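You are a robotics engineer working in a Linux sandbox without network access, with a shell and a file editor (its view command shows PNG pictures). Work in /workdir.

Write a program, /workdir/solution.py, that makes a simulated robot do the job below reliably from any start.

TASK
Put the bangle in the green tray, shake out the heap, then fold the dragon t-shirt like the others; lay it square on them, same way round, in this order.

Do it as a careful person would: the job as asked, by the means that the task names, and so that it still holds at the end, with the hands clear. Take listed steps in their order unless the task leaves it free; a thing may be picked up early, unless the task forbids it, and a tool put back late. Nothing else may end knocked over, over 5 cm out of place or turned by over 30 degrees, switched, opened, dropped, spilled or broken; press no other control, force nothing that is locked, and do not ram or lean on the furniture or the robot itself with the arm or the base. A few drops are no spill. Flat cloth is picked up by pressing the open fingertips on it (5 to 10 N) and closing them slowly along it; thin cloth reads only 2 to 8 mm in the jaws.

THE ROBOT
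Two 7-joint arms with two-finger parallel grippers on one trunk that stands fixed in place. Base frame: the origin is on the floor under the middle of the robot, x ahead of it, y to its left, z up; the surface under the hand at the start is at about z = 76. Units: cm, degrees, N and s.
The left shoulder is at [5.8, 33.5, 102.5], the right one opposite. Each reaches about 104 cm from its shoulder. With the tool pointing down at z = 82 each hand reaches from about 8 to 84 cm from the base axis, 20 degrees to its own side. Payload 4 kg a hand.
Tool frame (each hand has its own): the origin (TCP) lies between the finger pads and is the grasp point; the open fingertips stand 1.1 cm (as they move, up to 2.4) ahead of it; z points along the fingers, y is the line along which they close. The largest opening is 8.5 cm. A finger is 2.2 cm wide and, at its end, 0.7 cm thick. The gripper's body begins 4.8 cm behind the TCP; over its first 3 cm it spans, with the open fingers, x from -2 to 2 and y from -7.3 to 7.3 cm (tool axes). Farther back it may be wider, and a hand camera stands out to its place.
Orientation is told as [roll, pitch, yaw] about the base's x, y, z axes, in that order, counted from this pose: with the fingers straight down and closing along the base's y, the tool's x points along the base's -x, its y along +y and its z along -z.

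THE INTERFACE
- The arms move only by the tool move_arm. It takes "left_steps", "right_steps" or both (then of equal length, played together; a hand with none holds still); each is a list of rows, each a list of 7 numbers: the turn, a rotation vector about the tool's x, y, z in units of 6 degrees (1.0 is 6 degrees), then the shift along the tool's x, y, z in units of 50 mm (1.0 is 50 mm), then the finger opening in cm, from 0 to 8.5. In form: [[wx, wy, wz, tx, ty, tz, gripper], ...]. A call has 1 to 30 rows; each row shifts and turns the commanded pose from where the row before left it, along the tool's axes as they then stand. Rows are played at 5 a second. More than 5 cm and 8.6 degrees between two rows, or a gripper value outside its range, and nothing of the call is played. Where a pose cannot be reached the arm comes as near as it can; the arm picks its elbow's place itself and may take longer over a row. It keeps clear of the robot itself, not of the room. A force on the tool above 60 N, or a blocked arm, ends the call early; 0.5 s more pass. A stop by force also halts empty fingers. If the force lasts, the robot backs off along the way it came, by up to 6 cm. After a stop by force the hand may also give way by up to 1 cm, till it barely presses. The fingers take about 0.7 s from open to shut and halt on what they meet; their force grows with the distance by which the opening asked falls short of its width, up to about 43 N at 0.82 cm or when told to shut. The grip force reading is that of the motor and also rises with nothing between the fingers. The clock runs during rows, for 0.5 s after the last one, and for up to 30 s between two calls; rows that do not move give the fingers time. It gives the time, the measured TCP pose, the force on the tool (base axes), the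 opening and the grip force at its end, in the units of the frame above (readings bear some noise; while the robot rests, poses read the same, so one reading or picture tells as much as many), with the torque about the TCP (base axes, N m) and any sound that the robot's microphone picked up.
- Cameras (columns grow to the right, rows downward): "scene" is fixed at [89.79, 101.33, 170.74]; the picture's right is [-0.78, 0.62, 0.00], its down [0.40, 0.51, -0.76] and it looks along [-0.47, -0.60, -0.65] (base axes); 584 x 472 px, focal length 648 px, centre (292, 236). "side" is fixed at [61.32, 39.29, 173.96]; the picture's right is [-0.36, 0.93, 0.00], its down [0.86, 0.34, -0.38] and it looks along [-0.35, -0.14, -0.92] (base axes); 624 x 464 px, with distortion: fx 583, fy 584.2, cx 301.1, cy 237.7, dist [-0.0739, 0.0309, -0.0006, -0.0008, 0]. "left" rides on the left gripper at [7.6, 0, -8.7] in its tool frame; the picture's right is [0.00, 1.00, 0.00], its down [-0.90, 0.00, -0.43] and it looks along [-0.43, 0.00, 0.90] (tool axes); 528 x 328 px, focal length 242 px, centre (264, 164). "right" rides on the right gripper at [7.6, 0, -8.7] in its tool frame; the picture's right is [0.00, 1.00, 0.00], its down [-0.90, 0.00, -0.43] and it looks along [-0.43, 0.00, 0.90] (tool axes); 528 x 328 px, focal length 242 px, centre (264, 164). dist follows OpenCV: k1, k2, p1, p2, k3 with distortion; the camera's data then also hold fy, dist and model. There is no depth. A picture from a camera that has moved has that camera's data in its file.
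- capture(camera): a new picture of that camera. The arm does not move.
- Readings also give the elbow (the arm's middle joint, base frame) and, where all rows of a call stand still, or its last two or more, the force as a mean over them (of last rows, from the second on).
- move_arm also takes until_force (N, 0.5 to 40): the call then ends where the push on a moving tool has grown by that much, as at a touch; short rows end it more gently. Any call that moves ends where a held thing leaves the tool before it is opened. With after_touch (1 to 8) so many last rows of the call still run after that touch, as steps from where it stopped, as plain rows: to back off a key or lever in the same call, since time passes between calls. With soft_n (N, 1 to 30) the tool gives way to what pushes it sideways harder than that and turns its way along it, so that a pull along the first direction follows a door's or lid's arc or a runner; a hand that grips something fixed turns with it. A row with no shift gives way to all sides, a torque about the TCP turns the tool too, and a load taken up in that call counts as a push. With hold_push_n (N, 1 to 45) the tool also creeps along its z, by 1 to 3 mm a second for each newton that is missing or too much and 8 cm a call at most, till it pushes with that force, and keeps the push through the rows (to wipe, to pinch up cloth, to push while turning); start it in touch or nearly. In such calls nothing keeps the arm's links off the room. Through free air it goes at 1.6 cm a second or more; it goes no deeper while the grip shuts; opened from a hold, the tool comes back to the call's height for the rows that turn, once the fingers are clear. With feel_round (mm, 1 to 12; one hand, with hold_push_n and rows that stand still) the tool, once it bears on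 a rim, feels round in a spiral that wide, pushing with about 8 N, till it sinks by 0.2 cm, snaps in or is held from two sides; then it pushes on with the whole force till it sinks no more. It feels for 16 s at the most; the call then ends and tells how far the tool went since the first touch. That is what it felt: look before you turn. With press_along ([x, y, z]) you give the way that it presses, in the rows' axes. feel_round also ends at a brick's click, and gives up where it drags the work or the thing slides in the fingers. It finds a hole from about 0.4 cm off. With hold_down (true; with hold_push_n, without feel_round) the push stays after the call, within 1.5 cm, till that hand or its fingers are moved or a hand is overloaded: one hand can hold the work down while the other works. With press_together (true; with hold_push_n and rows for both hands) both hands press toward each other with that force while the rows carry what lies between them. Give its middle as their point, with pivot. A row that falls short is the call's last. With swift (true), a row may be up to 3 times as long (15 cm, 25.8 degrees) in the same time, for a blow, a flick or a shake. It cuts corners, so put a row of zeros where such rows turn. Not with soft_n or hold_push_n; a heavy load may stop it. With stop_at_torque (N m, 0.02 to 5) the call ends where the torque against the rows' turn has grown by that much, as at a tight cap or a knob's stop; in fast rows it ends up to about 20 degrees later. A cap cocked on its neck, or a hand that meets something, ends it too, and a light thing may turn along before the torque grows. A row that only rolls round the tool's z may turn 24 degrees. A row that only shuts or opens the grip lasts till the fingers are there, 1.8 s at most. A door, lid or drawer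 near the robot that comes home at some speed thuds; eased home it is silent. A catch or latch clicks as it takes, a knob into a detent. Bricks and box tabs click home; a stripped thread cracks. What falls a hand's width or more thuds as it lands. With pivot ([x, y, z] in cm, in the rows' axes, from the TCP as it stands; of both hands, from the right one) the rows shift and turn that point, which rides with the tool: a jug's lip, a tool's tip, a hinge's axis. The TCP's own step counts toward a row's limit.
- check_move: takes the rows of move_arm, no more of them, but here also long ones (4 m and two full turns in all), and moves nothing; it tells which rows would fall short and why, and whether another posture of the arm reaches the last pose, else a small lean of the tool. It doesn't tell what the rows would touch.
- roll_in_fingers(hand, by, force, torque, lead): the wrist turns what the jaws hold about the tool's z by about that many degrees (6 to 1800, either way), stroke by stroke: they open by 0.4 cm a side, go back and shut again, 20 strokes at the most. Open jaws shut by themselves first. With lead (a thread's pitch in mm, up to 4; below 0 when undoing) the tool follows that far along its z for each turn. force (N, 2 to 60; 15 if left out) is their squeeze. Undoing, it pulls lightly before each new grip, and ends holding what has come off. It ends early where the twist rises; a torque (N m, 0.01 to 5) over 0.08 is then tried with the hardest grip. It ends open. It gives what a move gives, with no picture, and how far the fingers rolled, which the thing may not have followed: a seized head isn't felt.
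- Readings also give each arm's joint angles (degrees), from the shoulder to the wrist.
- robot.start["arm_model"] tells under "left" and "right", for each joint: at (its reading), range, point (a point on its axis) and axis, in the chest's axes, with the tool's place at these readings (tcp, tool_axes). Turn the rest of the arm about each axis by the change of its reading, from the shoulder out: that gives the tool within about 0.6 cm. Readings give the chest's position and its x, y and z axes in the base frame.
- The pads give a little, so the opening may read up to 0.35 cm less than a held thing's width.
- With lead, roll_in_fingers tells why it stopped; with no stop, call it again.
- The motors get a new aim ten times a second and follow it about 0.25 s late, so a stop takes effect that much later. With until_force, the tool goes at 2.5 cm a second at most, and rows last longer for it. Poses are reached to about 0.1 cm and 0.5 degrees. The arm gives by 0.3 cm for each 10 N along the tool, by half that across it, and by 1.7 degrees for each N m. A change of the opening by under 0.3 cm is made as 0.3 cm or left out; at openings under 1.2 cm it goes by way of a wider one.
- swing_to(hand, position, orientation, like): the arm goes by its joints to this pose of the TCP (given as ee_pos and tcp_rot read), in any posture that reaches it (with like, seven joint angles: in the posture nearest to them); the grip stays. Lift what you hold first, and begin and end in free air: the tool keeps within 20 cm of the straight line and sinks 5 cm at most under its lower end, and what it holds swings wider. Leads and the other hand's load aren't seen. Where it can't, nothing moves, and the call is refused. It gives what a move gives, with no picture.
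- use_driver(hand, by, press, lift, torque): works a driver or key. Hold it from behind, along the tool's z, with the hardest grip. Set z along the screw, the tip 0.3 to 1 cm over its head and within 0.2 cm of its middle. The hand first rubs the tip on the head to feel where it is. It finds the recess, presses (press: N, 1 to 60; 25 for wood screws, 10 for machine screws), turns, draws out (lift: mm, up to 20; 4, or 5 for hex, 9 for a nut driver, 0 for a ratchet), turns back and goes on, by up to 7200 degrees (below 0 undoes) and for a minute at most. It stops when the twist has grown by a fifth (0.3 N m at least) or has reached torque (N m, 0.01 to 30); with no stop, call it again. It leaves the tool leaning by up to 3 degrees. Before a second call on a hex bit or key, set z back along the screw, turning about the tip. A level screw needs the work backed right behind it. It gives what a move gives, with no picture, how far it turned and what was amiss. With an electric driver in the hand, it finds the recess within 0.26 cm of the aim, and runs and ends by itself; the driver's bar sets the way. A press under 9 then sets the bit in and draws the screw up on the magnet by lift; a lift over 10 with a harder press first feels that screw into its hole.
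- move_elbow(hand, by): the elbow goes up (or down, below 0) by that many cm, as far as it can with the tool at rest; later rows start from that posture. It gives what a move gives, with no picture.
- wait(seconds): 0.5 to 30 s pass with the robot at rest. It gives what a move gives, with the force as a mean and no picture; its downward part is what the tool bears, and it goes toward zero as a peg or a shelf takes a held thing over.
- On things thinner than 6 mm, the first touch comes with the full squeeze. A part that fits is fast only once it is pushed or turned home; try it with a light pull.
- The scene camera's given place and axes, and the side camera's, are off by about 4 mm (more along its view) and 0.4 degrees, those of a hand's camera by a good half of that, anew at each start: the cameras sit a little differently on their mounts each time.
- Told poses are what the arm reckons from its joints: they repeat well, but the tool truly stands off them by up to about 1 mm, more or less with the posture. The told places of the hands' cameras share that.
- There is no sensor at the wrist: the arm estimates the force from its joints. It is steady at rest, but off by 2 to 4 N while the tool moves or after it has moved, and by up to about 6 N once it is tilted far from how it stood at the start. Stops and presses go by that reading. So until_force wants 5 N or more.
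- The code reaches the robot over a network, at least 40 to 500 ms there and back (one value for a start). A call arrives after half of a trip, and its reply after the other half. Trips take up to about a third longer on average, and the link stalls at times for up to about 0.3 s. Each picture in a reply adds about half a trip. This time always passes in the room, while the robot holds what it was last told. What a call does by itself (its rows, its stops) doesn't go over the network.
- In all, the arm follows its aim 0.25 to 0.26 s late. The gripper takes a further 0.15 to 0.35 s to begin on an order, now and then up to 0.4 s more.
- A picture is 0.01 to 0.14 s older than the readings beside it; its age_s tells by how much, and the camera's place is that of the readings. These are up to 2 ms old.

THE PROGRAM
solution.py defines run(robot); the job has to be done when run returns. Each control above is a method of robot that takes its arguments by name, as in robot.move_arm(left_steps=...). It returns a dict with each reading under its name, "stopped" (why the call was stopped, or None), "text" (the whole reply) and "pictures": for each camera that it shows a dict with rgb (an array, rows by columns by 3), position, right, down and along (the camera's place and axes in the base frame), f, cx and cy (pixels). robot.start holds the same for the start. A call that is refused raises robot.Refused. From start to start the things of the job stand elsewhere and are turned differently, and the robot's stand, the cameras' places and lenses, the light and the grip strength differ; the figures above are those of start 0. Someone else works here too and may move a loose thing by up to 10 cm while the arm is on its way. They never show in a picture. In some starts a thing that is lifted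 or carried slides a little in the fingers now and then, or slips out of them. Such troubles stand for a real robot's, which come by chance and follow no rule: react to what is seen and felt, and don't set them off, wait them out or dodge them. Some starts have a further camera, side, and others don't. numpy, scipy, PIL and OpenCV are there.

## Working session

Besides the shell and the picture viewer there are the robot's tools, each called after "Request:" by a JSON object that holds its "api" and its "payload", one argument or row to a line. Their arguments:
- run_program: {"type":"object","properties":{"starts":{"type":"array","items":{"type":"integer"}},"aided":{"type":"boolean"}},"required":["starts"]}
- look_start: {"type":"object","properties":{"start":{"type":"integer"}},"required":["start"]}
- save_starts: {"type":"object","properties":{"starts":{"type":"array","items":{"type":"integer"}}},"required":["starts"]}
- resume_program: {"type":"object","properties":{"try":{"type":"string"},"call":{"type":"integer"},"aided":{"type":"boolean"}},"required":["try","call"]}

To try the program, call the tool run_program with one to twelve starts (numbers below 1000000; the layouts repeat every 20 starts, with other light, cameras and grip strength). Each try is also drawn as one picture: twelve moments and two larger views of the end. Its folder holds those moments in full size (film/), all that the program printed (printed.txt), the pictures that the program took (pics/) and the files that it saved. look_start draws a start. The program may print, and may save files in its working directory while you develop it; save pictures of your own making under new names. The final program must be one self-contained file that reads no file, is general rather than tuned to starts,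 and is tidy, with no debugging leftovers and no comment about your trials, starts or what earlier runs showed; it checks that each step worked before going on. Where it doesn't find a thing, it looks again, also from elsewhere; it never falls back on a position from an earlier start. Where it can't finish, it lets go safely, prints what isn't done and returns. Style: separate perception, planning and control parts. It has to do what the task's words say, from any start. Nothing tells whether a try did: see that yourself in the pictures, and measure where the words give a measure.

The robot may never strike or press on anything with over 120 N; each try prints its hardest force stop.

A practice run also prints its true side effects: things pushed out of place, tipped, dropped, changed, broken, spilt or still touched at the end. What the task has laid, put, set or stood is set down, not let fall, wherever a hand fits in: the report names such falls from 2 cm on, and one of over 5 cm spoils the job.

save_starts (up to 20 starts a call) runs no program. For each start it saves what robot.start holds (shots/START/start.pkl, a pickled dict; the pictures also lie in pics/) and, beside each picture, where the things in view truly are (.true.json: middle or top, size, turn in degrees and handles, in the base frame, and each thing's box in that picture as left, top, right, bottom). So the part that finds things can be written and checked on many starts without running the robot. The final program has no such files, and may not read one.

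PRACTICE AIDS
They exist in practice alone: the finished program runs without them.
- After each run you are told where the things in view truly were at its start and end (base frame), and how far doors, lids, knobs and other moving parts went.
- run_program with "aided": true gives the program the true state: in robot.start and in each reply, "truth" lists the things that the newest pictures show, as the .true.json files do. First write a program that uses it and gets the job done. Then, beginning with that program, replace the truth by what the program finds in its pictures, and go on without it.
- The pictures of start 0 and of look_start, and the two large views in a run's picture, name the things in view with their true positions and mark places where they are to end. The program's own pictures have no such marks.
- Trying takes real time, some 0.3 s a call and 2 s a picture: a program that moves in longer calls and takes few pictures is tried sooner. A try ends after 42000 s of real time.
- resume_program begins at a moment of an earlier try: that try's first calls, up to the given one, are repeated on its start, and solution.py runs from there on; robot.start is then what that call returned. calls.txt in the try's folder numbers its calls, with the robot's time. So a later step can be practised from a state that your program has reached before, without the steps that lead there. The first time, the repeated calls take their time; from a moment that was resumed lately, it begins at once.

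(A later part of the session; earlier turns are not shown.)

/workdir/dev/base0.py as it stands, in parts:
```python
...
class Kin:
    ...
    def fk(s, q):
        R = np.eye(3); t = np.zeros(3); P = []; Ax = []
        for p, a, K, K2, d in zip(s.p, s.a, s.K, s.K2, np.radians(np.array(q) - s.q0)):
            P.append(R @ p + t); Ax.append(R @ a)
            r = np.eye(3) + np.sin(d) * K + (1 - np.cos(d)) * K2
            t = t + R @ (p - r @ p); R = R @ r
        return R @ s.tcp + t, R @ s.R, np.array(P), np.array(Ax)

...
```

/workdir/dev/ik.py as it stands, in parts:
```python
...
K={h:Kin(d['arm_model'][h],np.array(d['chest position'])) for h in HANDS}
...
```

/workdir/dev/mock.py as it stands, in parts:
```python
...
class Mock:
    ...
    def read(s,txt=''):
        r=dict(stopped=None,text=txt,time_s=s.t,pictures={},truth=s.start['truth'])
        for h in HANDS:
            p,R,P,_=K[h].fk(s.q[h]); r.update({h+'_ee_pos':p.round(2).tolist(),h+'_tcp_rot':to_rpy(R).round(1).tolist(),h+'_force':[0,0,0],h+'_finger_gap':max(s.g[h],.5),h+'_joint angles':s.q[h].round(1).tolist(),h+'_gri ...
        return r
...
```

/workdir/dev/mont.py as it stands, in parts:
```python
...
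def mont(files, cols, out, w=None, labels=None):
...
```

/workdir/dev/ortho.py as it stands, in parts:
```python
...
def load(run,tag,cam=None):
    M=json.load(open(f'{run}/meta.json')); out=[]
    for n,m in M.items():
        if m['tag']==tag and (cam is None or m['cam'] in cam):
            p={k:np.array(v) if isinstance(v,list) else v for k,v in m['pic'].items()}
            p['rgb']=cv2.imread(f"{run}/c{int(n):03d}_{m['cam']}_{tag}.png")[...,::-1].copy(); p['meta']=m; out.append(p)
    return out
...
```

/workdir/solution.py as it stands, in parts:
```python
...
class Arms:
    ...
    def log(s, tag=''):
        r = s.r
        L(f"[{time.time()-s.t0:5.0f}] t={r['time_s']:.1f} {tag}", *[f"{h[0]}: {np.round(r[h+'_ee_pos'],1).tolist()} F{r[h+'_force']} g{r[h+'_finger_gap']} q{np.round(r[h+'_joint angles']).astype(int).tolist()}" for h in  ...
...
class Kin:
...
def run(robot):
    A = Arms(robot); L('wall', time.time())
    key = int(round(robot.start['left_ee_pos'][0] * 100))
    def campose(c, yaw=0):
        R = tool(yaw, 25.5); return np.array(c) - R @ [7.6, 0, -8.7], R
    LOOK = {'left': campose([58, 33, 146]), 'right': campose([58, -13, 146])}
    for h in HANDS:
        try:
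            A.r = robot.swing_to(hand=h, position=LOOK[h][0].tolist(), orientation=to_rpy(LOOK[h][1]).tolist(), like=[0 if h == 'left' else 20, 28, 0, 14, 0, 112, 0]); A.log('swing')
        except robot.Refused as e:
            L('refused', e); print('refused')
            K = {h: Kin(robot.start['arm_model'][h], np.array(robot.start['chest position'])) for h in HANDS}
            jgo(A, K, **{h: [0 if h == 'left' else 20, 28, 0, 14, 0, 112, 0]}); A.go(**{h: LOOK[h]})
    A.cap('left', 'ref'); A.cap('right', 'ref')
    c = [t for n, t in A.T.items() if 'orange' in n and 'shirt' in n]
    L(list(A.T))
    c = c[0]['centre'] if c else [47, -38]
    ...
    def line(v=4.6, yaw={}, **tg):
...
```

View /workdir/tmp/m.png

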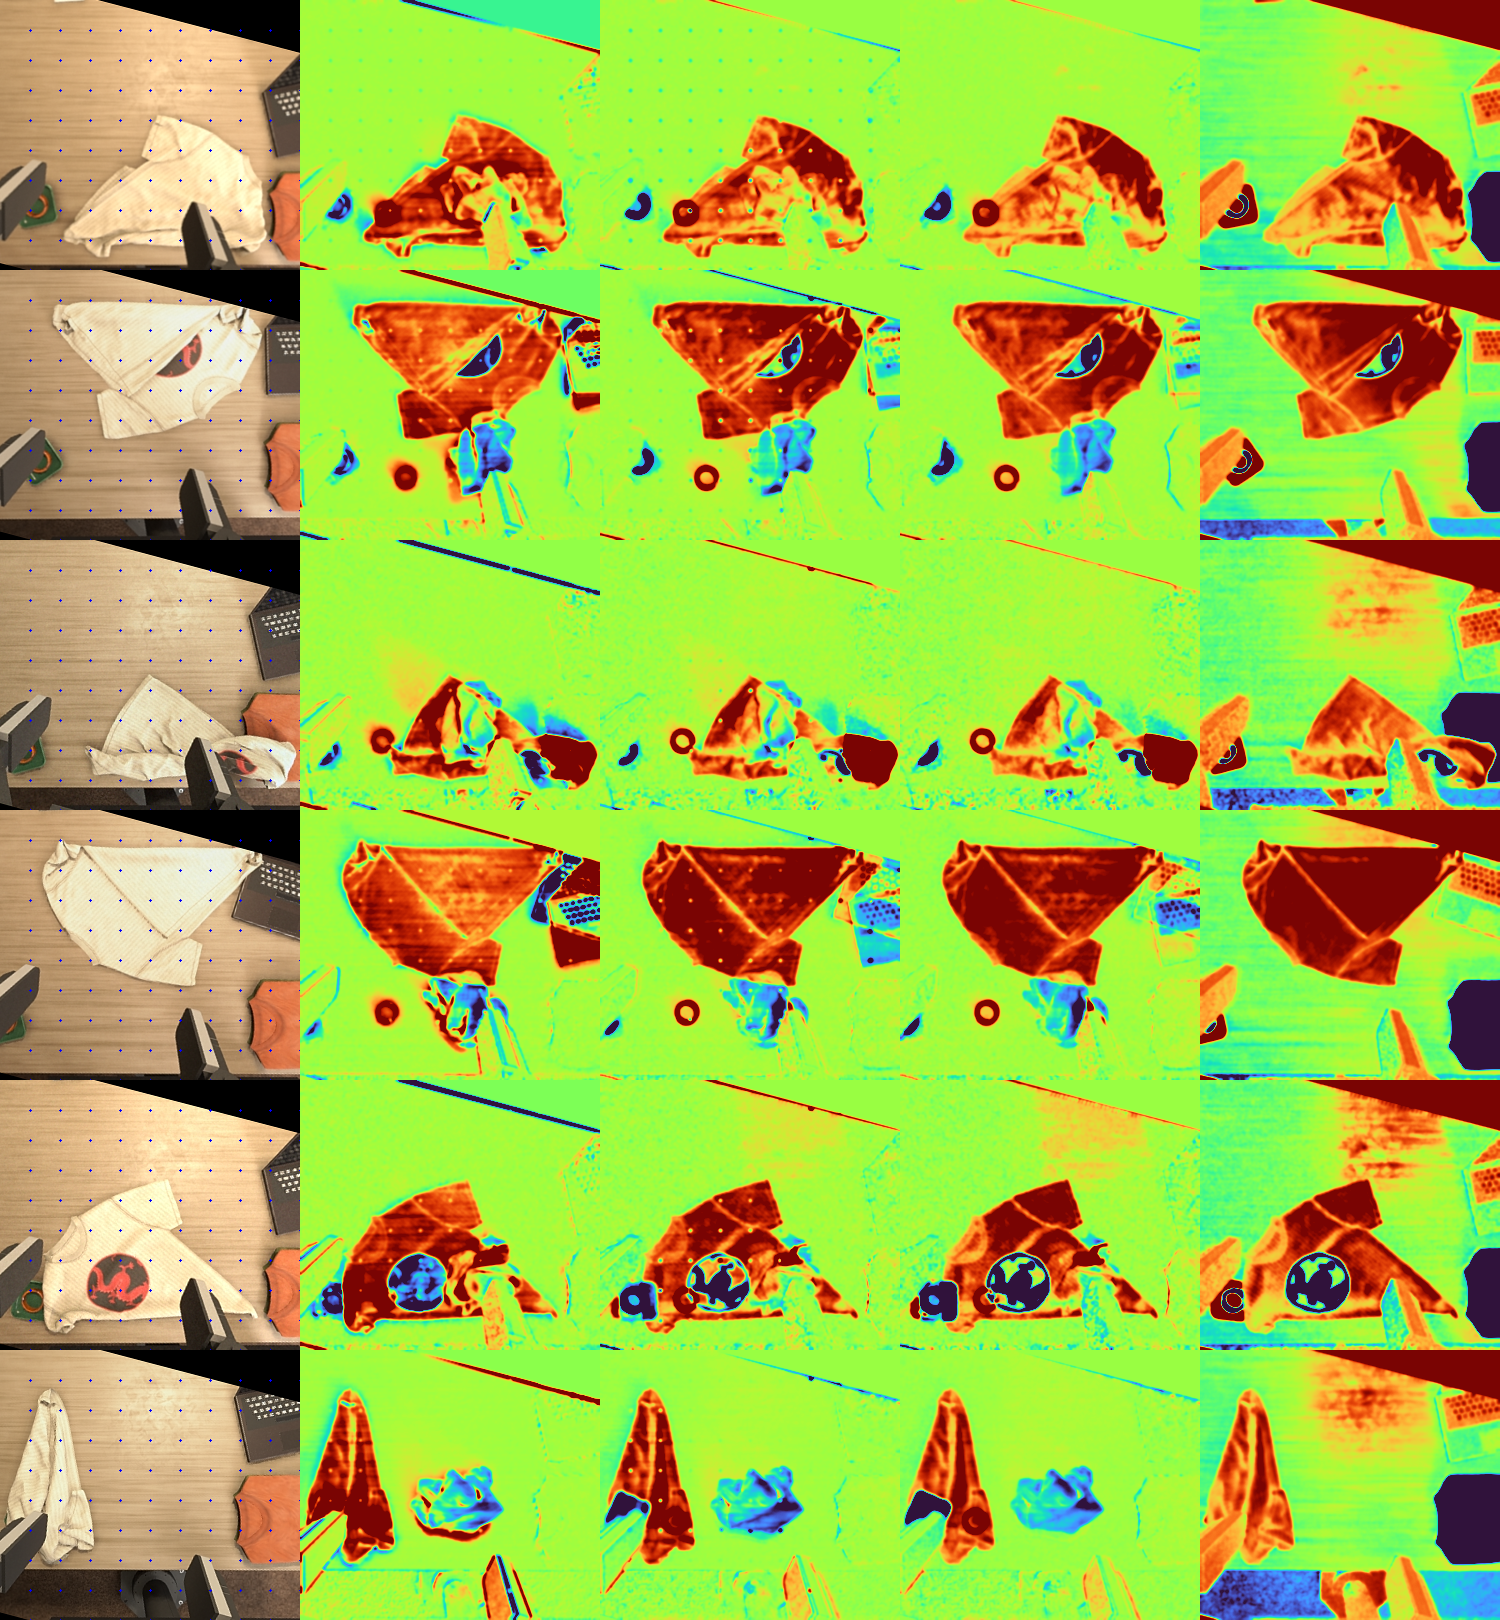

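```bash
cd /workdir; mkdir -p src
cat > src/p0_head.py <<'E'
"""Bangle into the tray; shake out the heap; fold the t-shirt and lay it on the pile.

Lengths are in cm and angles in degrees, in the base frame. A place on the shirt is
(u, v): u runs across it from its middle line, v from the hem toward the collar.
"""
from dataclasses import dataclass

import cv2
import numpy as np
from scipy import ndimage, optimize
from scipy.spatial.transform import Rotation, Slerp

HANDS = ("left", "right")
TABLE = 76.0

HALF_SHIRT = np.array([(25.3, 0), (25, 41.3), (30, 41), (35.7, 53.3), (18.3, 62), (8.5, 65), (4, 63)])
OUTLINE = np.vstack([HALF_SHIRT, HALF_SHIRT[::-1] * [-1, 1]])
PRINT_PLACE, PRINT_RADIUS = np.array([0, 40.5]), 10.3


class GiveUp(Exception):
    """A step cannot be finished."""


def norm(vector):
    return np.linalg.norm(vector, axis=-1)


def unit(angle):
    return np.array([np.cos(np.radians(angle)), np.sin(np.radians(angle))])


def bearing(vector):
    return np.degrees(np.arctan2(vector[1], vector[0]))


def wrap(angle, period=360):
    return (angle + period / 2) % period - period / 2
E
cat > src/p1_perception.py <<'E'


# ---------------------------------------------------------------- perception

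CELL = 1 / 3
ORIGIN = np.array([12.0, -78.0])
GRID = ORIGIN + CELL * np.moveaxis(np.indices((300, 504)), 0, -1)
OPEN_FINGER = np.array([(84, 190), (126, 190), (166, 243), (265, 272), (265, 330), (118, 330), (106, 294), (80, 232)])


def cells(points):
    """Map places as OpenCV points."""
    return np.round((np.asarray(points)[..., :2] - ORIGIN)[..., ::-1] / CELL).astype(np.int32)


def area(mask):
    return mask.sum() * CELL ** 2


def blur(image, sigma):
    return cv2.GaussianBlur(image.astype(np.float32), (0, 0), sigma / CELL)


def depth(mask):
    """How far each cell lies inside the mask."""
    return CELL * cv2.distanceTransform(mask.astype(np.uint8), cv2.DIST_L2, 5)


def grown(mask, by):
    return depth(~mask) <= by if by > 0 else depth(mask) > -by


def opened(mask, radius):
    return grown(grown(mask, -radius), radius)


def closed(mask, radius):
    return ndimage.binary_fill_holes(grown(grown(mask, radius), -radius) | mask)


def patches(mask, least):
    """The connected parts of a mask from a given area on, largest first."""
    labels, _ = ndimage.label(mask)
    sizes = np.bincount(labels.ravel()) * CELL ** 2
    return [labels == k for k in np.argsort(-sizes) if k and sizes[k] >= least]


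def filled(*polygons):
    mask = np.zeros(GRID.shape[:2], np.uint8)
    for polygon in polygons:
        cv2.fillPoly(mask, [cells(polygon)], 1)
    return mask > 0


def hull(mask):
    return cv2.convexHull(GRID[mask].astype(np.float32))[:, 0].astype(float)


def lookup(image, points):
    index = np.moveaxis((np.asarray(points)[..., :2] - ORIGIN) / CELL, -1, 0)
    values = ndimage.map_coordinates(image, index.reshape(2, -1), order=1, mode="nearest")
    return values.reshape(index.shape[1:])


class TopView:
    """A picture of an open hand's camera, redrawn as a map of log colours at one height."""

    def __init__(self, picture, height=TABLE + 0.3):
        self.picture = picture
        self.camera = np.array(picture["position"])
        rays = np.dstack([GRID, np.full(GRID.shape[:2], height)]) - self.camera
        ahead = np.maximum(rays @ picture["along"], 1e-3)
        pixel = [(picture[centre] + picture["f"] * (rays @ picture[axis]) / ahead).astype(np.float32)
                 for centre, axis in (("cx", "right"), ("cy", "down"))]
        free = np.ones(picture["rgb"].shape[:2], np.uint8)
        for side in (1, -1):
            cv2.fillPoly(free, [(OPEN_FINGER * [side, 1] + [picture["cx"], 0]).astype(np.int32)], 0)
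        self.seen = grown(cv2.remap(free, *pixel, cv2.INTER_NEAREST) > 0, -0.7)
        rgb = cv2.remap(np.ascontiguousarray(picture["rgb"]), *pixel, cv2.INTER_LINEAR, borderMode=cv2.BORDER_REPLICATE)
        self.colour = np.log(blur(rgb, 0.25) + 8)
        self.light = self.colour.mean(-1)
        redness = self.colour[..., 0] - self.colour[..., 1]
        wood = self.seen & (self.light > np.median(self.light[self.seen])) & (np.abs(redness - 0.2) < 0.2)
        self.redness = redness - np.median(redness[wood]) if wood.any() else redness - 0.2

    def edges(self):
        slope = np.hypot(*np.gradient(blur(self.colour[..., 2], 0.5), CELL))
        return (slope > 0.13) & grown(self.seen, -0.7)


def find_bangle(picture):
    """Middle and wall radius of the orange ring, or None."""
    view = TopView(picture, TABLE + 1.1)
    for patch in patches(closed(view.seen & (view.redness > 0.3), 0.5), 20):
        middle, radius = cv2.minEnclosingCircle(GRID[patch].astype(np.float32))
        round_ = 2.8 < radius < 5.5 and area(patch) > 0.7 * np.pi * radius ** 2
        if round_ and lookup(view.redness, middle) < 0.3:
            return GRID[patch].mean(0)
    return None


def find_tray(picture):
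    """Corners of the green tray's rim, or None unless all of it shows."""
    view = TopView(picture, TABLE + 2)
    for patch in patches(closed(view.seen & (view.redness < -0.35), 1), 80):
        box = cv2.minAreaRect(GRID[patch].astype(np.float32))
        if max(box[1]) < 25 and view.seen[grown(patch, 0.5)].all():
            return cv2.boxPoints(box).astype(float)
    return None


@dataclass
class Stack:
    """A folded garment: its middle, the bearing of its collar end and its size."""
    middle: np.ndarray
    heading: float
    length: float
    width: float

    def place(self, along, across):
        """The point that far from the folded end, and to the left of the middle line."""
        return self.middle + (along - self.length / 2) * unit(self.heading) + across * unit(self.heading + 90)

    def corners(self):
        return np.array([self.place(a * self.length, b * self.width / 2) for a, b in ((0, 1), (0, -1), (1, -1), (1, 1))])


def box_round(mask):
    """The smallest rectangle round a mask; the collar end is the one with the emptier corners."""
    middle, size, angle = cv2.minAreaRect(GRID[mask].astype(np.float32))
    heading = angle + 90 * (size[1] > size[0])
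    heading += 180 * ((GRID[mask].mean(0) - middle) @ unit(heading) > 0)
    return Stack(np.array(middle), wrap(heading), max(size) + CELL, min(size) + CELL)


def find_pile(picture, height, near):
    """The mask of the coloured garment that lies nearest to a place, or None."""
    view = TopView(picture, height)
    found = patches(opened(closed(view.seen & (view.redness > 0.25), 0.4), 1.5), 400)
    return min(found, key=lambda patch: norm(GRID[patch].mean(0) - near), default=None)


def patched(colour, known):
    """A colour map in which the unknown cells are filled in from the known ones."""
    small = cv2.resize(np.dstack([colour, np.ones(known.shape)]) * known[..., None], None, fx=1 / 6, fy=1 / 6,
                       interpolation=cv2.INTER_AREA)
    spread = sum(weight * cv2.GaussianBlur(small, (0, 0), sigma) for weight, sigma in ((1, 1.5), (0.02, 4), (1e-4, 16)))
    guess = cv2.resize(spread[..., :3] / (spread[..., 3:] + 1e-15), known.shape[::-1])
    return np.where(known[..., None], colour, guess)


class Table:
    """What is where on the table at the start, and how the table looks without the shirt."""

    def __init__(self, pictures):
        self.first = views = [TopView(picture) for picture in pictures]
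        self.edge = self.near_edge(views)
        on_top = GRID[..., 0] > self.edge + 1.7
        things = [self.things(view) & on_top for view in views]
        self.heap = self.find_heap(views, things)
        things = [closed(mask, 1) for mask in things]
        around_heap = grown(self.heap, 5)
        self.bare = [patched(view.colour, view.seen & on_top & ~grown(mask, 1) & ~around_heap)
                     for view, mask in zip(views, things)]
        self.taken = np.any(things, 0) & ~around_heap

    @staticmethod
    def near_edge(views):
        light = np.ma.concatenate([np.ma.array(np.diff(blur(view.light, 0.4), axis=0), mask=~view.seen[:-1])
                                   for view in views], 1)
        step = np.ma.median(light, 1).filled(0)[:int(40 / CELL)]
        return ORIGIN[0] + CELL * (np.flatnonzero(step > 0.6 * step.max())[-1] - 0.5)

    @staticmethod
    def things(view):
        dark = view.light < np.median(view.light[view.seen]) - 0.75
        return view.edges() | view.seen & (dark | (np.abs(view.redness) > 0.25))

    @staticmethod
    def find_heap(views, things):
        pale = [blur(view.redness, 0.5) < -0.04 for view in views]
        bright = [view.light > np.median(view.light[view.seen]) for view in views]
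        rumpled = [grown(closed(mask, 3), 0.5) for mask in things]
        cloth = np.all([pale, bright, rumpled, [view.seen for view in views]], 0)
        found = patches(opened(closed(opened(np.any(cloth, 0), 0.7), 1.5), 2), 150)
        if not found:
            raise GiveUp("no heap is to be seen")
        return filled(hull(min(found, key=lambda patch: norm(GRID[patch].mean(0)))))

    def shirt(self, pictures):
        """Masks of the shirt and of its print, from pictures taken where the first ones were."""
        pale, inked, weights = 0, 0, 1e-6
        for picture, first, bare in zip(pictures, self.first, self.bare):
            view = TopView(picture)
            both = view.seen & first.seen
            change = view.colour - first.colour
            wood = both & (np.abs(first.colour - bare).max(-1) < 1e-4)
            counts, bins = np.histogram(change[wood][:, 2], 100, (-1, 1))
            gain = np.median(change[wood & (np.abs(change[..., 2] - bins[counts.argmax()] - 0.01) < 0.04)], 0)
            fixed = grown(self.taken, 1) | (GRID[..., 0] < self.edge)
            same = fixed & (np.abs(change - gain).max(-1) < 0.25)
            red, green, blue = np.moveaxis(view.colour - gain - bare, -1, 0)
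            score = np.clip(blue / 0.4, -0.2, 1.2) * 0.4 + np.clip((blue - red) / 0.2, -0.5, 1.2) * 0.3 \
                + np.clip((green - red) / 0.1, -0.5, 1.2) * 0.3
            weight = both / (20 ** 2 + norm(GRID - view.camera[:2]) ** 2) ** 2
            pale = pale + weight * np.where(same | (green < -0.5), 0, score)
            inked = inked + weight * (~fixed & (green < -0.55))
            weights = weights + weight
        cloth = opened(pale / weights > 0.45, 0.5)
        ink = opened(inked / weights > 0.5, 0.9)
        found = patches(closed(cloth | ink & filled(hull(cloth)), 0.7), 100) if cloth.any() else []
        if not found:
            raise GiveUp("the shirt is not to be seen")
        return found[0], ink & found[0], weights > 1.001e-6
E
cat > dev/view.py <<'E'
import sys,json,cv2,numpy as np,time
sys.path.insert(0,'/workdir/dev'); from mont import mont; from ortho import load
def src(*parts):
    import types,glob
    m=types.ModuleType('S'); sys.modules['S']=m
    exec(compile(''.join(open(f).read() for f in sorted(glob.glob('/workdir/src/p*.py'))),'S','exec'),m.__dict__); return m
S=src()
def rgbmap(pics,z=76.3):
    V=[S.TopView(p,z) for p in pics]; W=[v.seen/(400+S.norm(S.GRID-v.camera[:2])**2)**4 for v in V]
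    return np.ascontiguousarray((sum(w[...,None]*(np.exp(v.colour)-8) for v,w in zip(V,W))/(sum(W)[...,None]+1e-30)).clip(0,255).astype(np.uint8)[...,::-1])
def outline(im,m,c): cv2.drawContours(im,cv2.findContours(m.astype(np.uint8),cv2.RETR_LIST,cv2.CHAIN_APPROX_NONE)[0],-1,c,1)
def poly(im,P,c): cv2.polylines(im,[S.cells(P)],True,c,1)
def dot(im,p,c,r=2): cv2.circle(im,tuple(map(int,S.cells(p))),r,c,-1)
def up(im): return np.ascontiguousarray(im[::-1,::-1])
E
sed -i 's/pale, inked, weights = 0, 0, 1e-6/pale, inked, weights = 0, 0, 1e-12/; s/weights > 1.001e-6/weights > 2e-12/' src/p1_perception.py
cat > dev/t_survey.py <<'E'
from view import *
import pickle
ims=[];W={}
for s in range(20):
    r=f'/workdir/runs/00{5+s//10}_start{s}'; P=load(r,'ref'); t0=time.time(); T=S.Table(P); dt=time.time()-t0
    tr={t['name']:t for p in P for t in p['meta']['truth']}
    b=S.find_bangle(P[0]); t=S.find_tray(P[0]); pp=load(r,'pile')[0]; pm=S.find_pile(pp,79.6,S.GRID[T.heap].mean(0)); pile=S.box_round(pm)
    m,ink,seen=T.shirt(load(r,'again'))
    print(s,'%.1fs edge %.1f'%(dt,T.edge),'bangle',None if b is None else (b-tr['bangle']['centre'][:2]).round(1),'tray',None if t is None else (t.mean(0)-tr['bangle tray']['top'][:2]).round(1),'heap',(S.GRID[T.heap].mean(0)-tr['dragon t-shirt']['centre'][:2]).round(1),'pile',pile.middle.round(1),'%.1f %.1f %.1f'%(pile.heading,pile.length,pile.width))
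    im=rgbmap(P); outline(im,T.taken,(255,0,0)); outline(im,T.heap,(0,0,255)); outline(im,m,(0,160,0)); poly(im,pile.corners(),(255,255,0)); ims.append(up(im))
    W[s]=dict(edge=T.edge,taken=T.taken,pile=pile.__dict__,tray=tr['bangle tray']['top'])
pickle.dump(W,open('/workdir/tmp/ws.pkl','wb'))
mont(ims,4,'/workdir/tmp/m.png',420,list(range(20)))
E
cd dev; python3 t_survey.py
```

```text
Traceback (most recent call last):
  File "/workdir/dev/t_survey.py", line 5, in <module>
    r=f'/workdir/runs/00{5+s//10}_start{s}'; P=load(r,'ref'); t0=time.time(); T=S.Table(P); dt=time.time()-t0
                                                                                ~~~~~~~^^^
  File "S", line 198, in __init__
  File "S", line 225, in find_heap
S.GiveUp: no heap is to be seen
```

View /workdir/tmp/m.png

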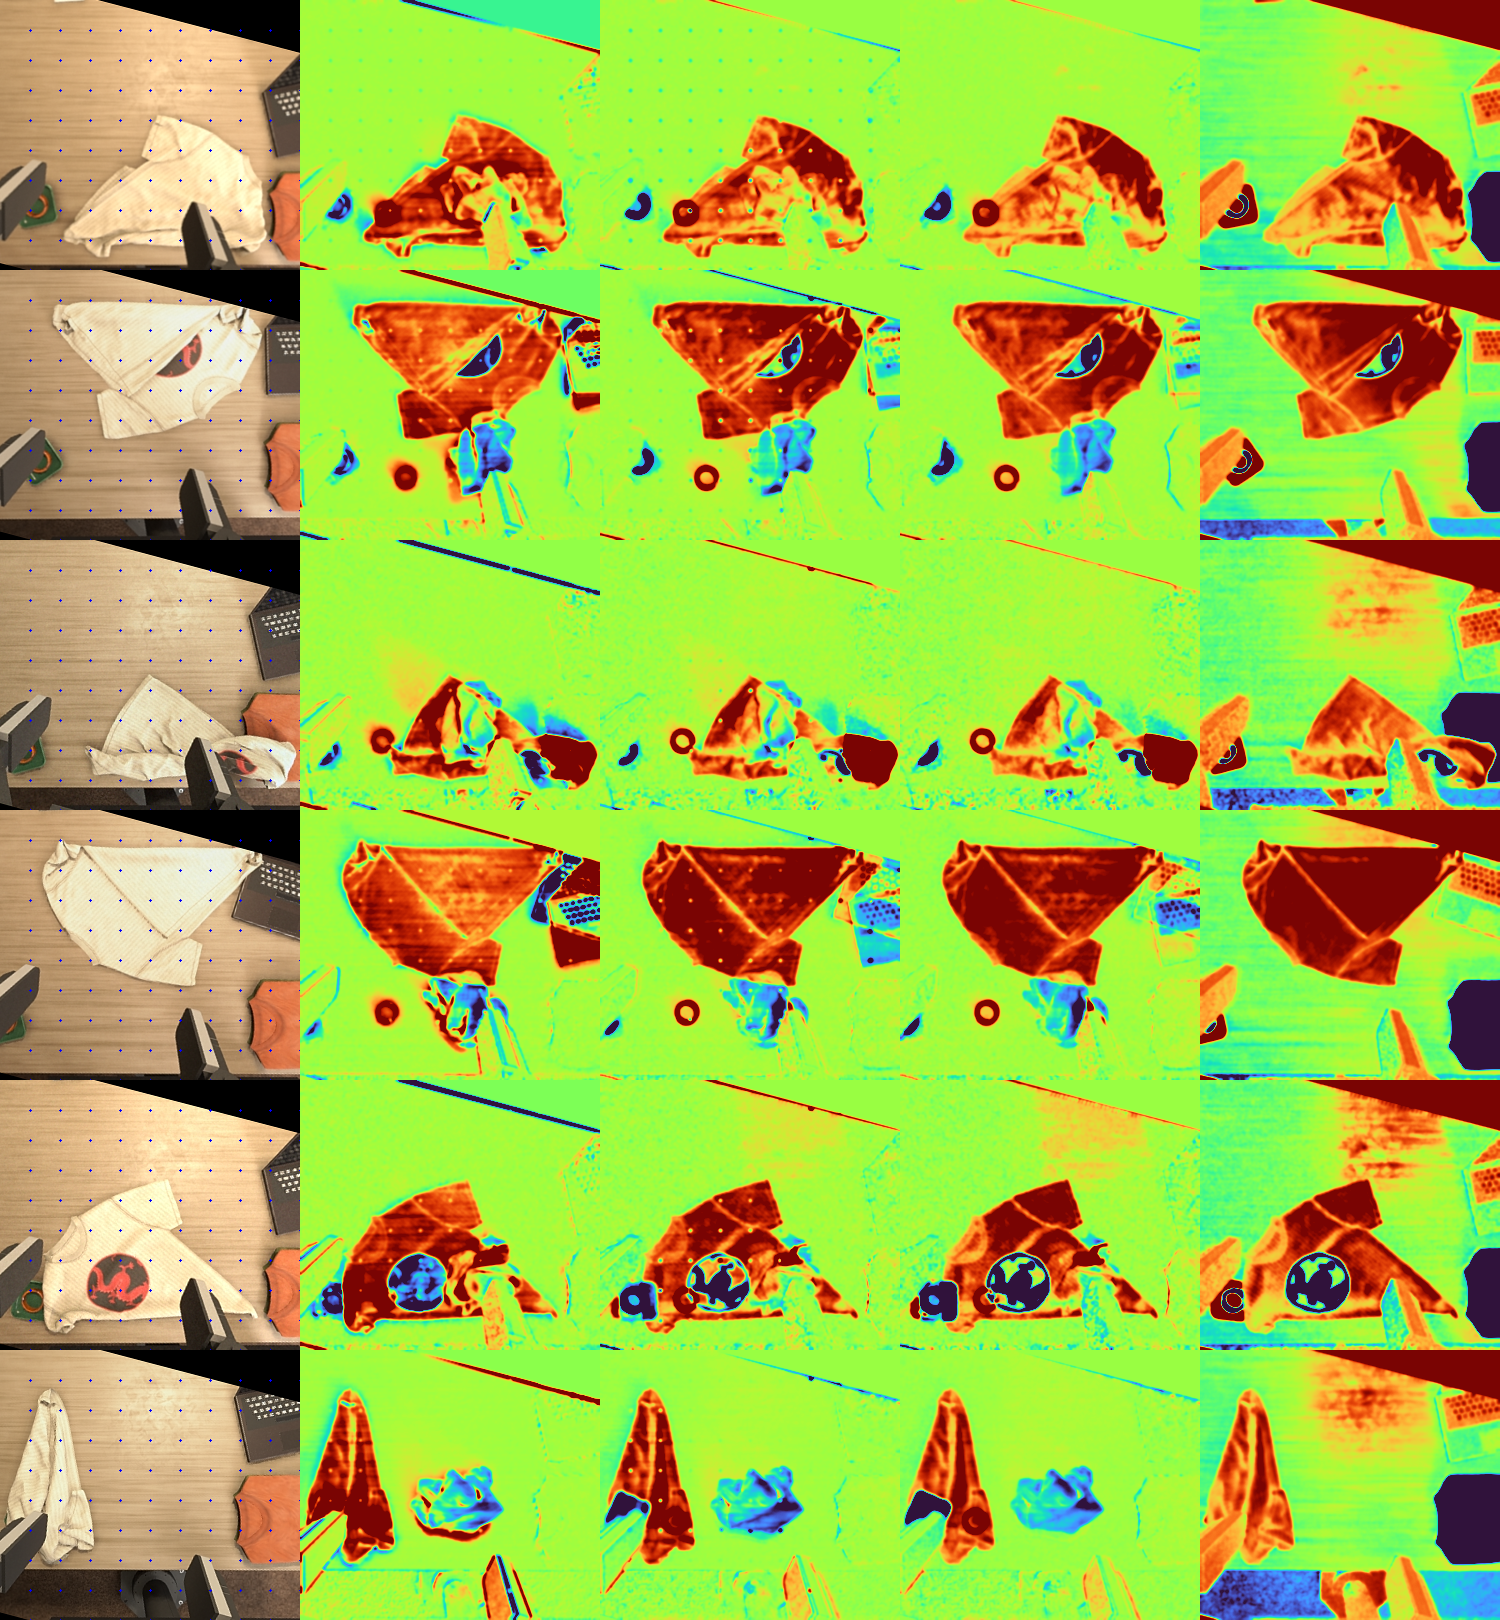

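```bash
cd /workdir/dev; cat > /tmp/d.py <<'E'
import sys; sys.path.insert(0,'/workdir/dev')
from view import *
ims=[]
for s in (0,12,14):
    r=f'/workdir/runs/00{5+s//10}_start{s}'; P=load(r,'ref'); V=[S.TopView(p) for p in P]; print(S.Table.near_edge(V))
    for v,p in zip(V,P):
        im=rgbmap([p]); im[S.Table.things(v)]=(255,0,0); ims.append(up(im))
        ims.append(up(cv2.applyColorMap(np.clip(128-v.redness/.15*128,0,255).astype(np.uint8),cv2.COLORMAP_TURBO)))
mont(ims,4,'/workdir/tmp/m.png',400)
E
python3 /tmp/d.py
```

```text
22.166666666666664
37.166666666666664
36.83333333333333
```

View /workdir/tmp/m.png

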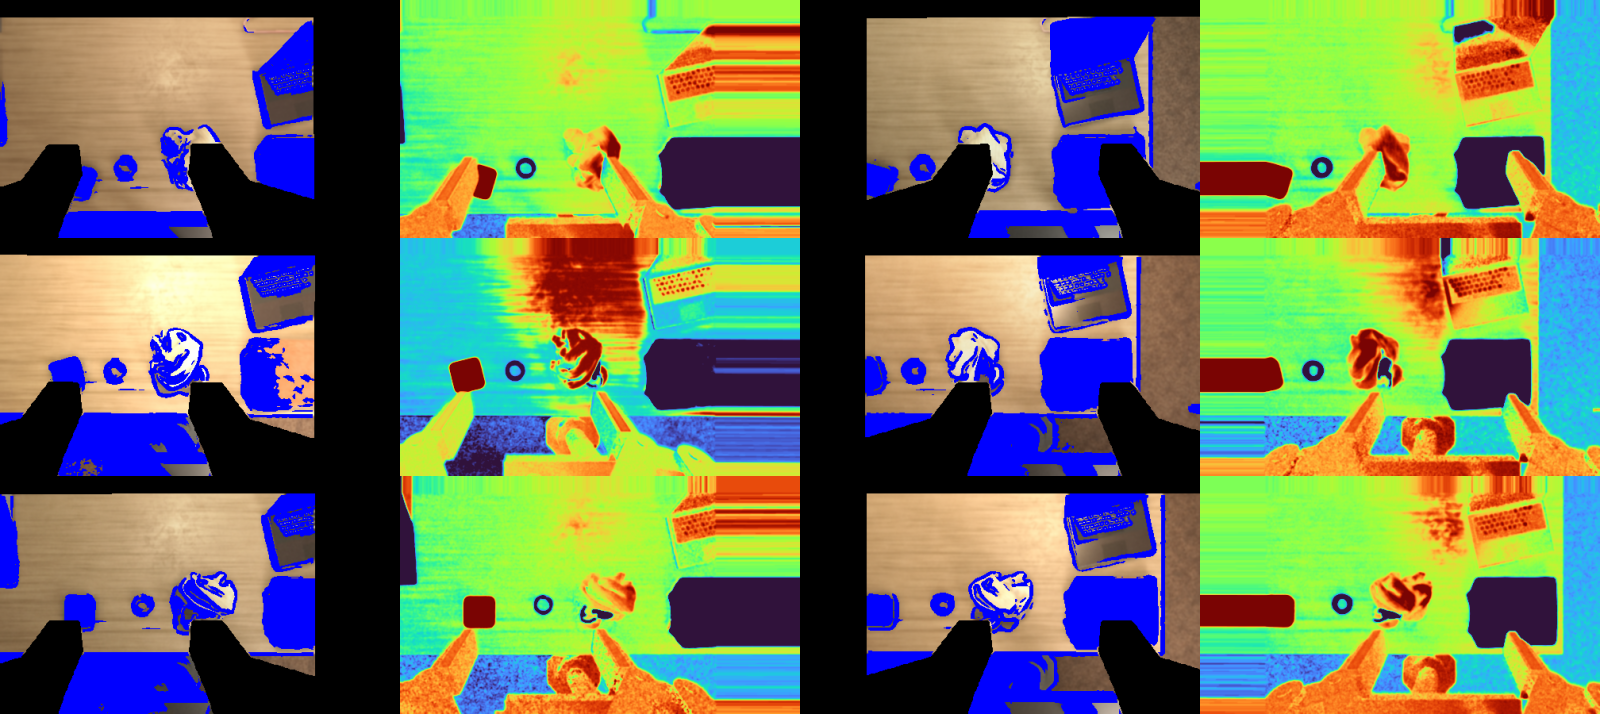

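```bash
cd /workdir; python3 - <<'E'
s=open('src/p1_perception.py').read()
a=s.index("        pale = [blur(view.redness"); b=s.index("        if not found:\n            raise GiveUp(\"no heap")
s=s[:a]+'''        coloured = np.any([view.seen & (np.abs(view.redness) > 0.25) for view in views], 0)
        bright = np.any([view.seen & (view.light > np.median(view.light[view.seen])) for view in views], 0)
        rumpled = closed(np.any(things, 0) & ~grown(opened(closed(coloured, 0.5), 3), 3), 2)
        found = [patch for patch in patches(opened(rumpled, 3), 200) if bright[patch].mean() > 0.35]
'''+s[b:]
open('src/p1_perception.py','w').write(s)
E
cd dev; python3 t_survey.py
```

```text
0 0.2s edge 22.2 bangle None tray None heap [0.4 0.8] pile [ 40.2 -35.5] 91.9 35.0 28.2
1 0.2s edge 22.5 bangle None tray [-0.4  0.2] heap [-0.9 -0.5] pile [ 39.8 -47.4] -87.5 35.3 27.9
2 0.2s edge 32.5 bangle None tray [0.2 0.4] heap [-0.7  0.3] pile [ 51.2 -43.8] 96.8 35.3 28.2
3 0.2s edge 27.5 bangle None tray [-0.1  0.1] heap [ 0.5 -1.1] pile [ 45.1 -45.4] -89.3 35.0 27.7
4 0.2s edge 31.8 bangle None tray None heap [-0.4 -0.4] pile [ 49.2 -39. ] 92.0 35.3 28.2
5 0.2s edge 27.5 bangle None tray None heap [ 0.2 -0.3] pile [ 44.7 -37.2] 90.0 34.7 27.7
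6 0.2s edge 22.2 bangle [0.2 0.3] tray [0.1 0.4] heap [-0.4 -0.6] pile [ 39.3 -42.8] -90.0 34.7 27.7
7 0.2s edge 36.5 bangle None tray [-0.2 -0.2] heap [-1.1 -1.2] pile [ 54.6 -35.6] 92.6 34.9 27.8
8 0.2s edge 37.2 bangle None tray None heap [-0.2  0.8] pile [ 54.7 -29.5] 92.9 34.9 28.1
9 0.2s edge 27.5 bangle None tray None heap [-0.5  0.5] pile [ 45.  -40.9] 91.4 35.3 28.0
10 0.2s edge 22.5 bangle None tray None heap [-1.2 -0.3] pile [ 39.7 -41.8] -90.0 34.7 27.7
11 0.2s edge 22.2 bangle None tray None heap [-0.8  0.7] pile [ 39.5 -40.1] 90.7 35.0 27.7
12 0.2s edge 37.2 bangle None tray None heap [-0.5  0.5] pile [ 54.5 -30.2] 90.0 34.7 28.0
13 0.2s edge 36.8 bangle None tray None heap [ 0.2 -0.4] pile [ 54.3 -35.5] 90.0 34.7 27.7
14 0.2s edge 36.8 bangle None tray None heap [-1.1  0.1] pile [ 54.5 -40.6] 90.8 34.7 27.7
15 0.2s edge 27.5 bangle [0.7 0.3] tray None heap [ 0.5 -1.1] pile [ 43.8 -37.4] 90.8 34.9 27.8
16 0.2s edge 22.2 bangle [0.2 0.2] tray [0.  0.2] heap [-0.6 -0.1] pile [ 39.5 -45.7] -90.0 35.0 28.0
17 0.2s edge 36.5 bangle None tray [-0.2  0.6] heap [-1.1 -0.5] pile [ 54.1 -45. ] 90.7 34.3 27.1
18 0.2s edge 36.8 bangle None tray [-0.1  0.2] heap [-1.9 -0.8] pile [ 54.3 -50.2] 90.8 34.7 27.4
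19 0.2s edge 22.5 bangle [0.4 0. ] tray None heap [-0.4  0.4] pile [ 39.8 -31.7] 90.0 35.0 28.0
```

View /workdir/tmp/m.png

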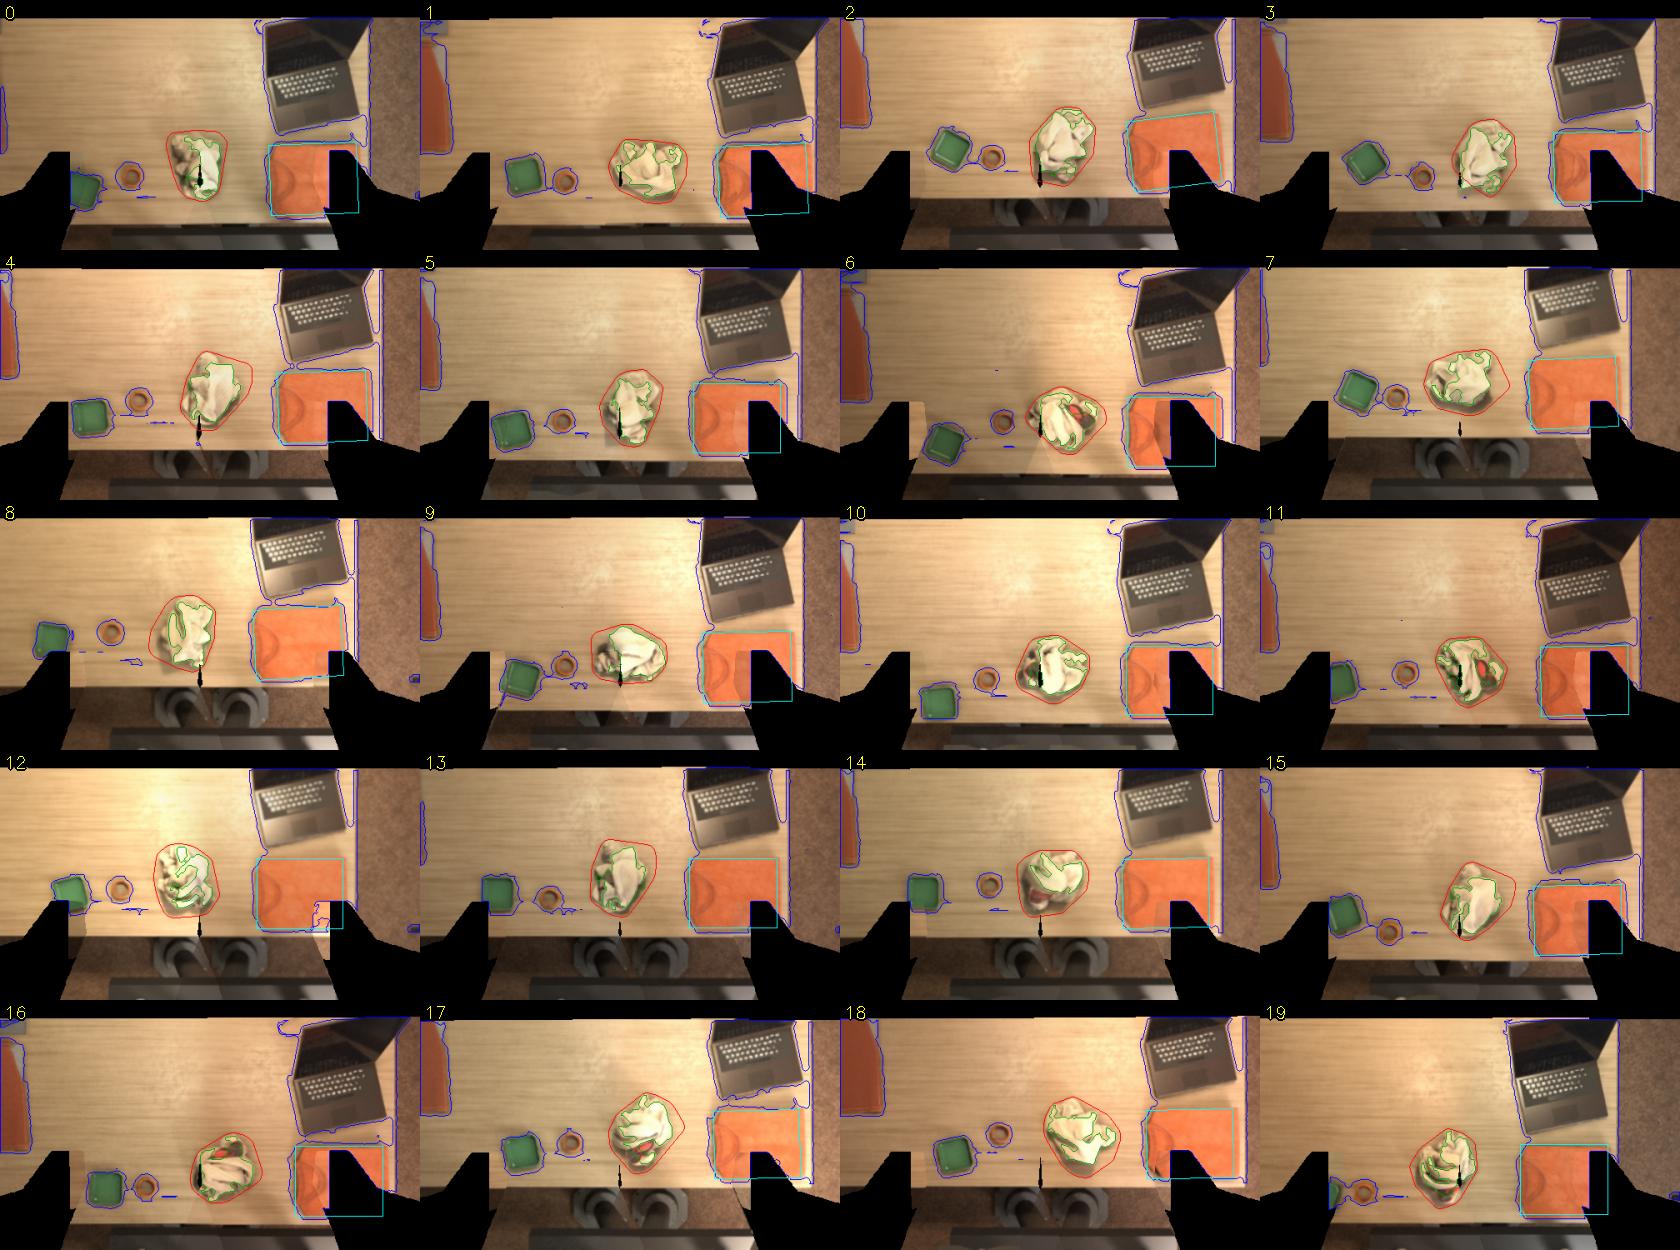

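```bash
cd /workdir
cat > /tmp/d.py <<'E'
import sys,re,glob; sys.path.insert(0,'/workdir/dev')
from ik import *
from view import S,load
def pts(h,q):
    t,R,P,A=K[h].fk(q); ch=[P[1]-[0,0,28],P[1],P[3],P[5],t]
    return np.vstack([np.linspace(a,b,12) for a,b in zip(ch,ch[1:])])
for f in sorted(glob.glob('/workdir/runs/00[56]*/log.txt'))[:8]:
    for l in open(f):
        if 'would meet' in l:
            q=[eval(x) for x in re.findall(r'q(\[[^]]*\])',l)]
            a,b=pts('left',q[0]),pts('right',q[1]); D=np.linalg.norm(a[:,None]-b,axis=2); i,j=np.unravel_index(D.argmin(),D.shape)
            print('%.1f'%D.min(),i/12,j/12,l[l.index('(row'):].strip()[:200])
print(K['left'].fk([0,0,0,0,0,0,0])[2].round(1))
for s in (0,1,2,3,12):
    P=load(f'/workdir/runs/00{5+s//10}_start{s}','ref'); v=S.TopView(P[0],77.1); c=[t for t in P[0]['meta']['truth'] if t['name']=='bangle'][0]['centre']
    print([round(float(S.lookup(v.redness,np.array(c[:2])+[d,0])),2) for d in np.arange(-5,5.1,.7)])
print([t for m in json.load(open('/workdir/runs/006_start19/meta.json')).values() for t in m['truth'] if 'folded' in t['name']][:2])
E
python3 /tmp/d.py; grep -h "left diag " runs/004*/log.txt | sed -E 's/.*, ([0-9.]+)\)$/\1/' | tr '\n' ' '; grep -l folded shots/*/pics/*.true.json | head -3; python3 -c "
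import json
print([t for t in json.load(open('/workdir/shots/19/pics/000_scene.true.json'))['things'] if 'folded' in t['name']])"
```

```text
11.7 3.3333333333333335 2.3333333333333335 (row 7: the arm would meet the other arm; short by 2.4 cm and 1.0 degrees)
10.9 3.3333333333333335 2.25 (row 1: the arm would meet the other arm; short by 1.8 cm and 0.0 degrees)
11.6 3.3333333333333335 2.25 (row 1: the arm would meet the other arm; short by 4.1 cm and 1.0 degrees)
12.8 3.3333333333333335 2.1666666666666665 (row 1: the arm would meet the other arm; short by 1.9 cm and 2.0 degrees)
11.6 3.3333333333333335 2.3333333333333335 (row 7: the arm would meet the other arm; short by 2.7 cm and 1.0 degrees)
11.4 3.3333333333333335 2.25 (row 1: the arm would meet the other arm; short by 1.7 cm and 0.0 degrees)
11.3 3.3333333333333335 2.25 (row 1: the arm would meet the other arm; short by 4.2 cm and 0.0 degrees)
12.3 3.3333333333333335 2.1666666666666665 (row 1: the arm would meet the other arm; short by 2.1 cm and 2.0 degrees)
11.5 3.3333333333333335 2.3333333333333335 (row 7: the arm would meet the other arm; short by 2.4 cm and 1.0 degrees)
10.9 3.3333333333333335 2.25 (row 1: the arm would meet the other arm; short by 1.8 cm and 0.0 degrees)
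11.6 3.3333333333333335 2.25 (row 1: the arm would meet the other arm; short by 4.1 cm and 1.0 degrees)
12.5 3.3333333333333335 2.1666666666666665 (row 1: the arm would meet the other arm; short by 2.1 cm and 2.0 degrees)
11.8 3.3333333333333335 2.3333333333333335 (row 7: the arm would meet the other arm; short by 2.6 cm and 1.0 degrees)
11.5 3.3333333333333335 2.25 (row 1: the arm would meet the other arm; short by 1.6 cm and 0.0 degrees)
11.8 3.3333333333333335 2.25 (row 1: the arm would meet the other arm; short by 4.2 cm and 0.0 degrees)
12.0 3.3333333333333335 2.1666666666666665 (row 1: the arm would meet the other arm; short by 1.9 cm and 2.0 degrees)
[[  6.   33.   89.6]
 [  6.   33.5 102.5]
 [  6.   34.2 123.5]
 [  6.   33.5 144.6]
 [  6.   32.9 165.4]
 [  6.   32.9 176. ]
 [  6.   32.9 192.8]]
[0.02, 0.15, 0.35, 0.34, 0.1, 0.06, 0.05, 0.05, 0.04, 0.04, 0.09, 0.34, 0.36, 0.18, 0.05]
[0.02, 0.17, 0.35, 0.21, 0.07, 0.05, 0.05, 0.06, 0.05, 0.05, 0.19, 0.37, 0.29, 0.08, 0.04]
[0.02, 0.02, 0.18, 0.31, 0.13, 0.06, 0.06, 0.05, 0.04, 0.04, 0.06, 0.21, 0.33, 0.23, 0.04]
[0.01, 0.06, 0.28, 0.41, 0.18, 0.06, 0.05, 0.06, 0.06, 0.07, 0.07, 0.23, 0.29, 0.2, 0.04]
[0.05, 0.09, 0.25, 0.31, 0.16, 0.09, 0.08, 0.08, 0.08, 0.06, 0.09, 0.22, 0.3, 0.2, 0.07]
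[]
0.46 0.56 0.64 0.58 0.72 0.62 0.37 0.28 shots/12/pics/000_left.true.json
shots/12/pics/000_right.true.json
shots/12/pics/000_scene.true.json
[{'name': 'folded orange t-shirt', 'centre': [39.3, -31.3, 78.9], 'size': [28.6, 37.2, 2.0], 'yaw': 0.0, 'tilt': 0, 'foot_top_z': [78.0, 79.9]}, {'name': 'folded green t-shirt', 'centre': [39.7, -30.4, 76.9], 'size': [28.6, 37.2, 2.0], 'yaw': -1.0, 'tilt': 0, 'foot_top_z': [75.6, 78.2]}]
```

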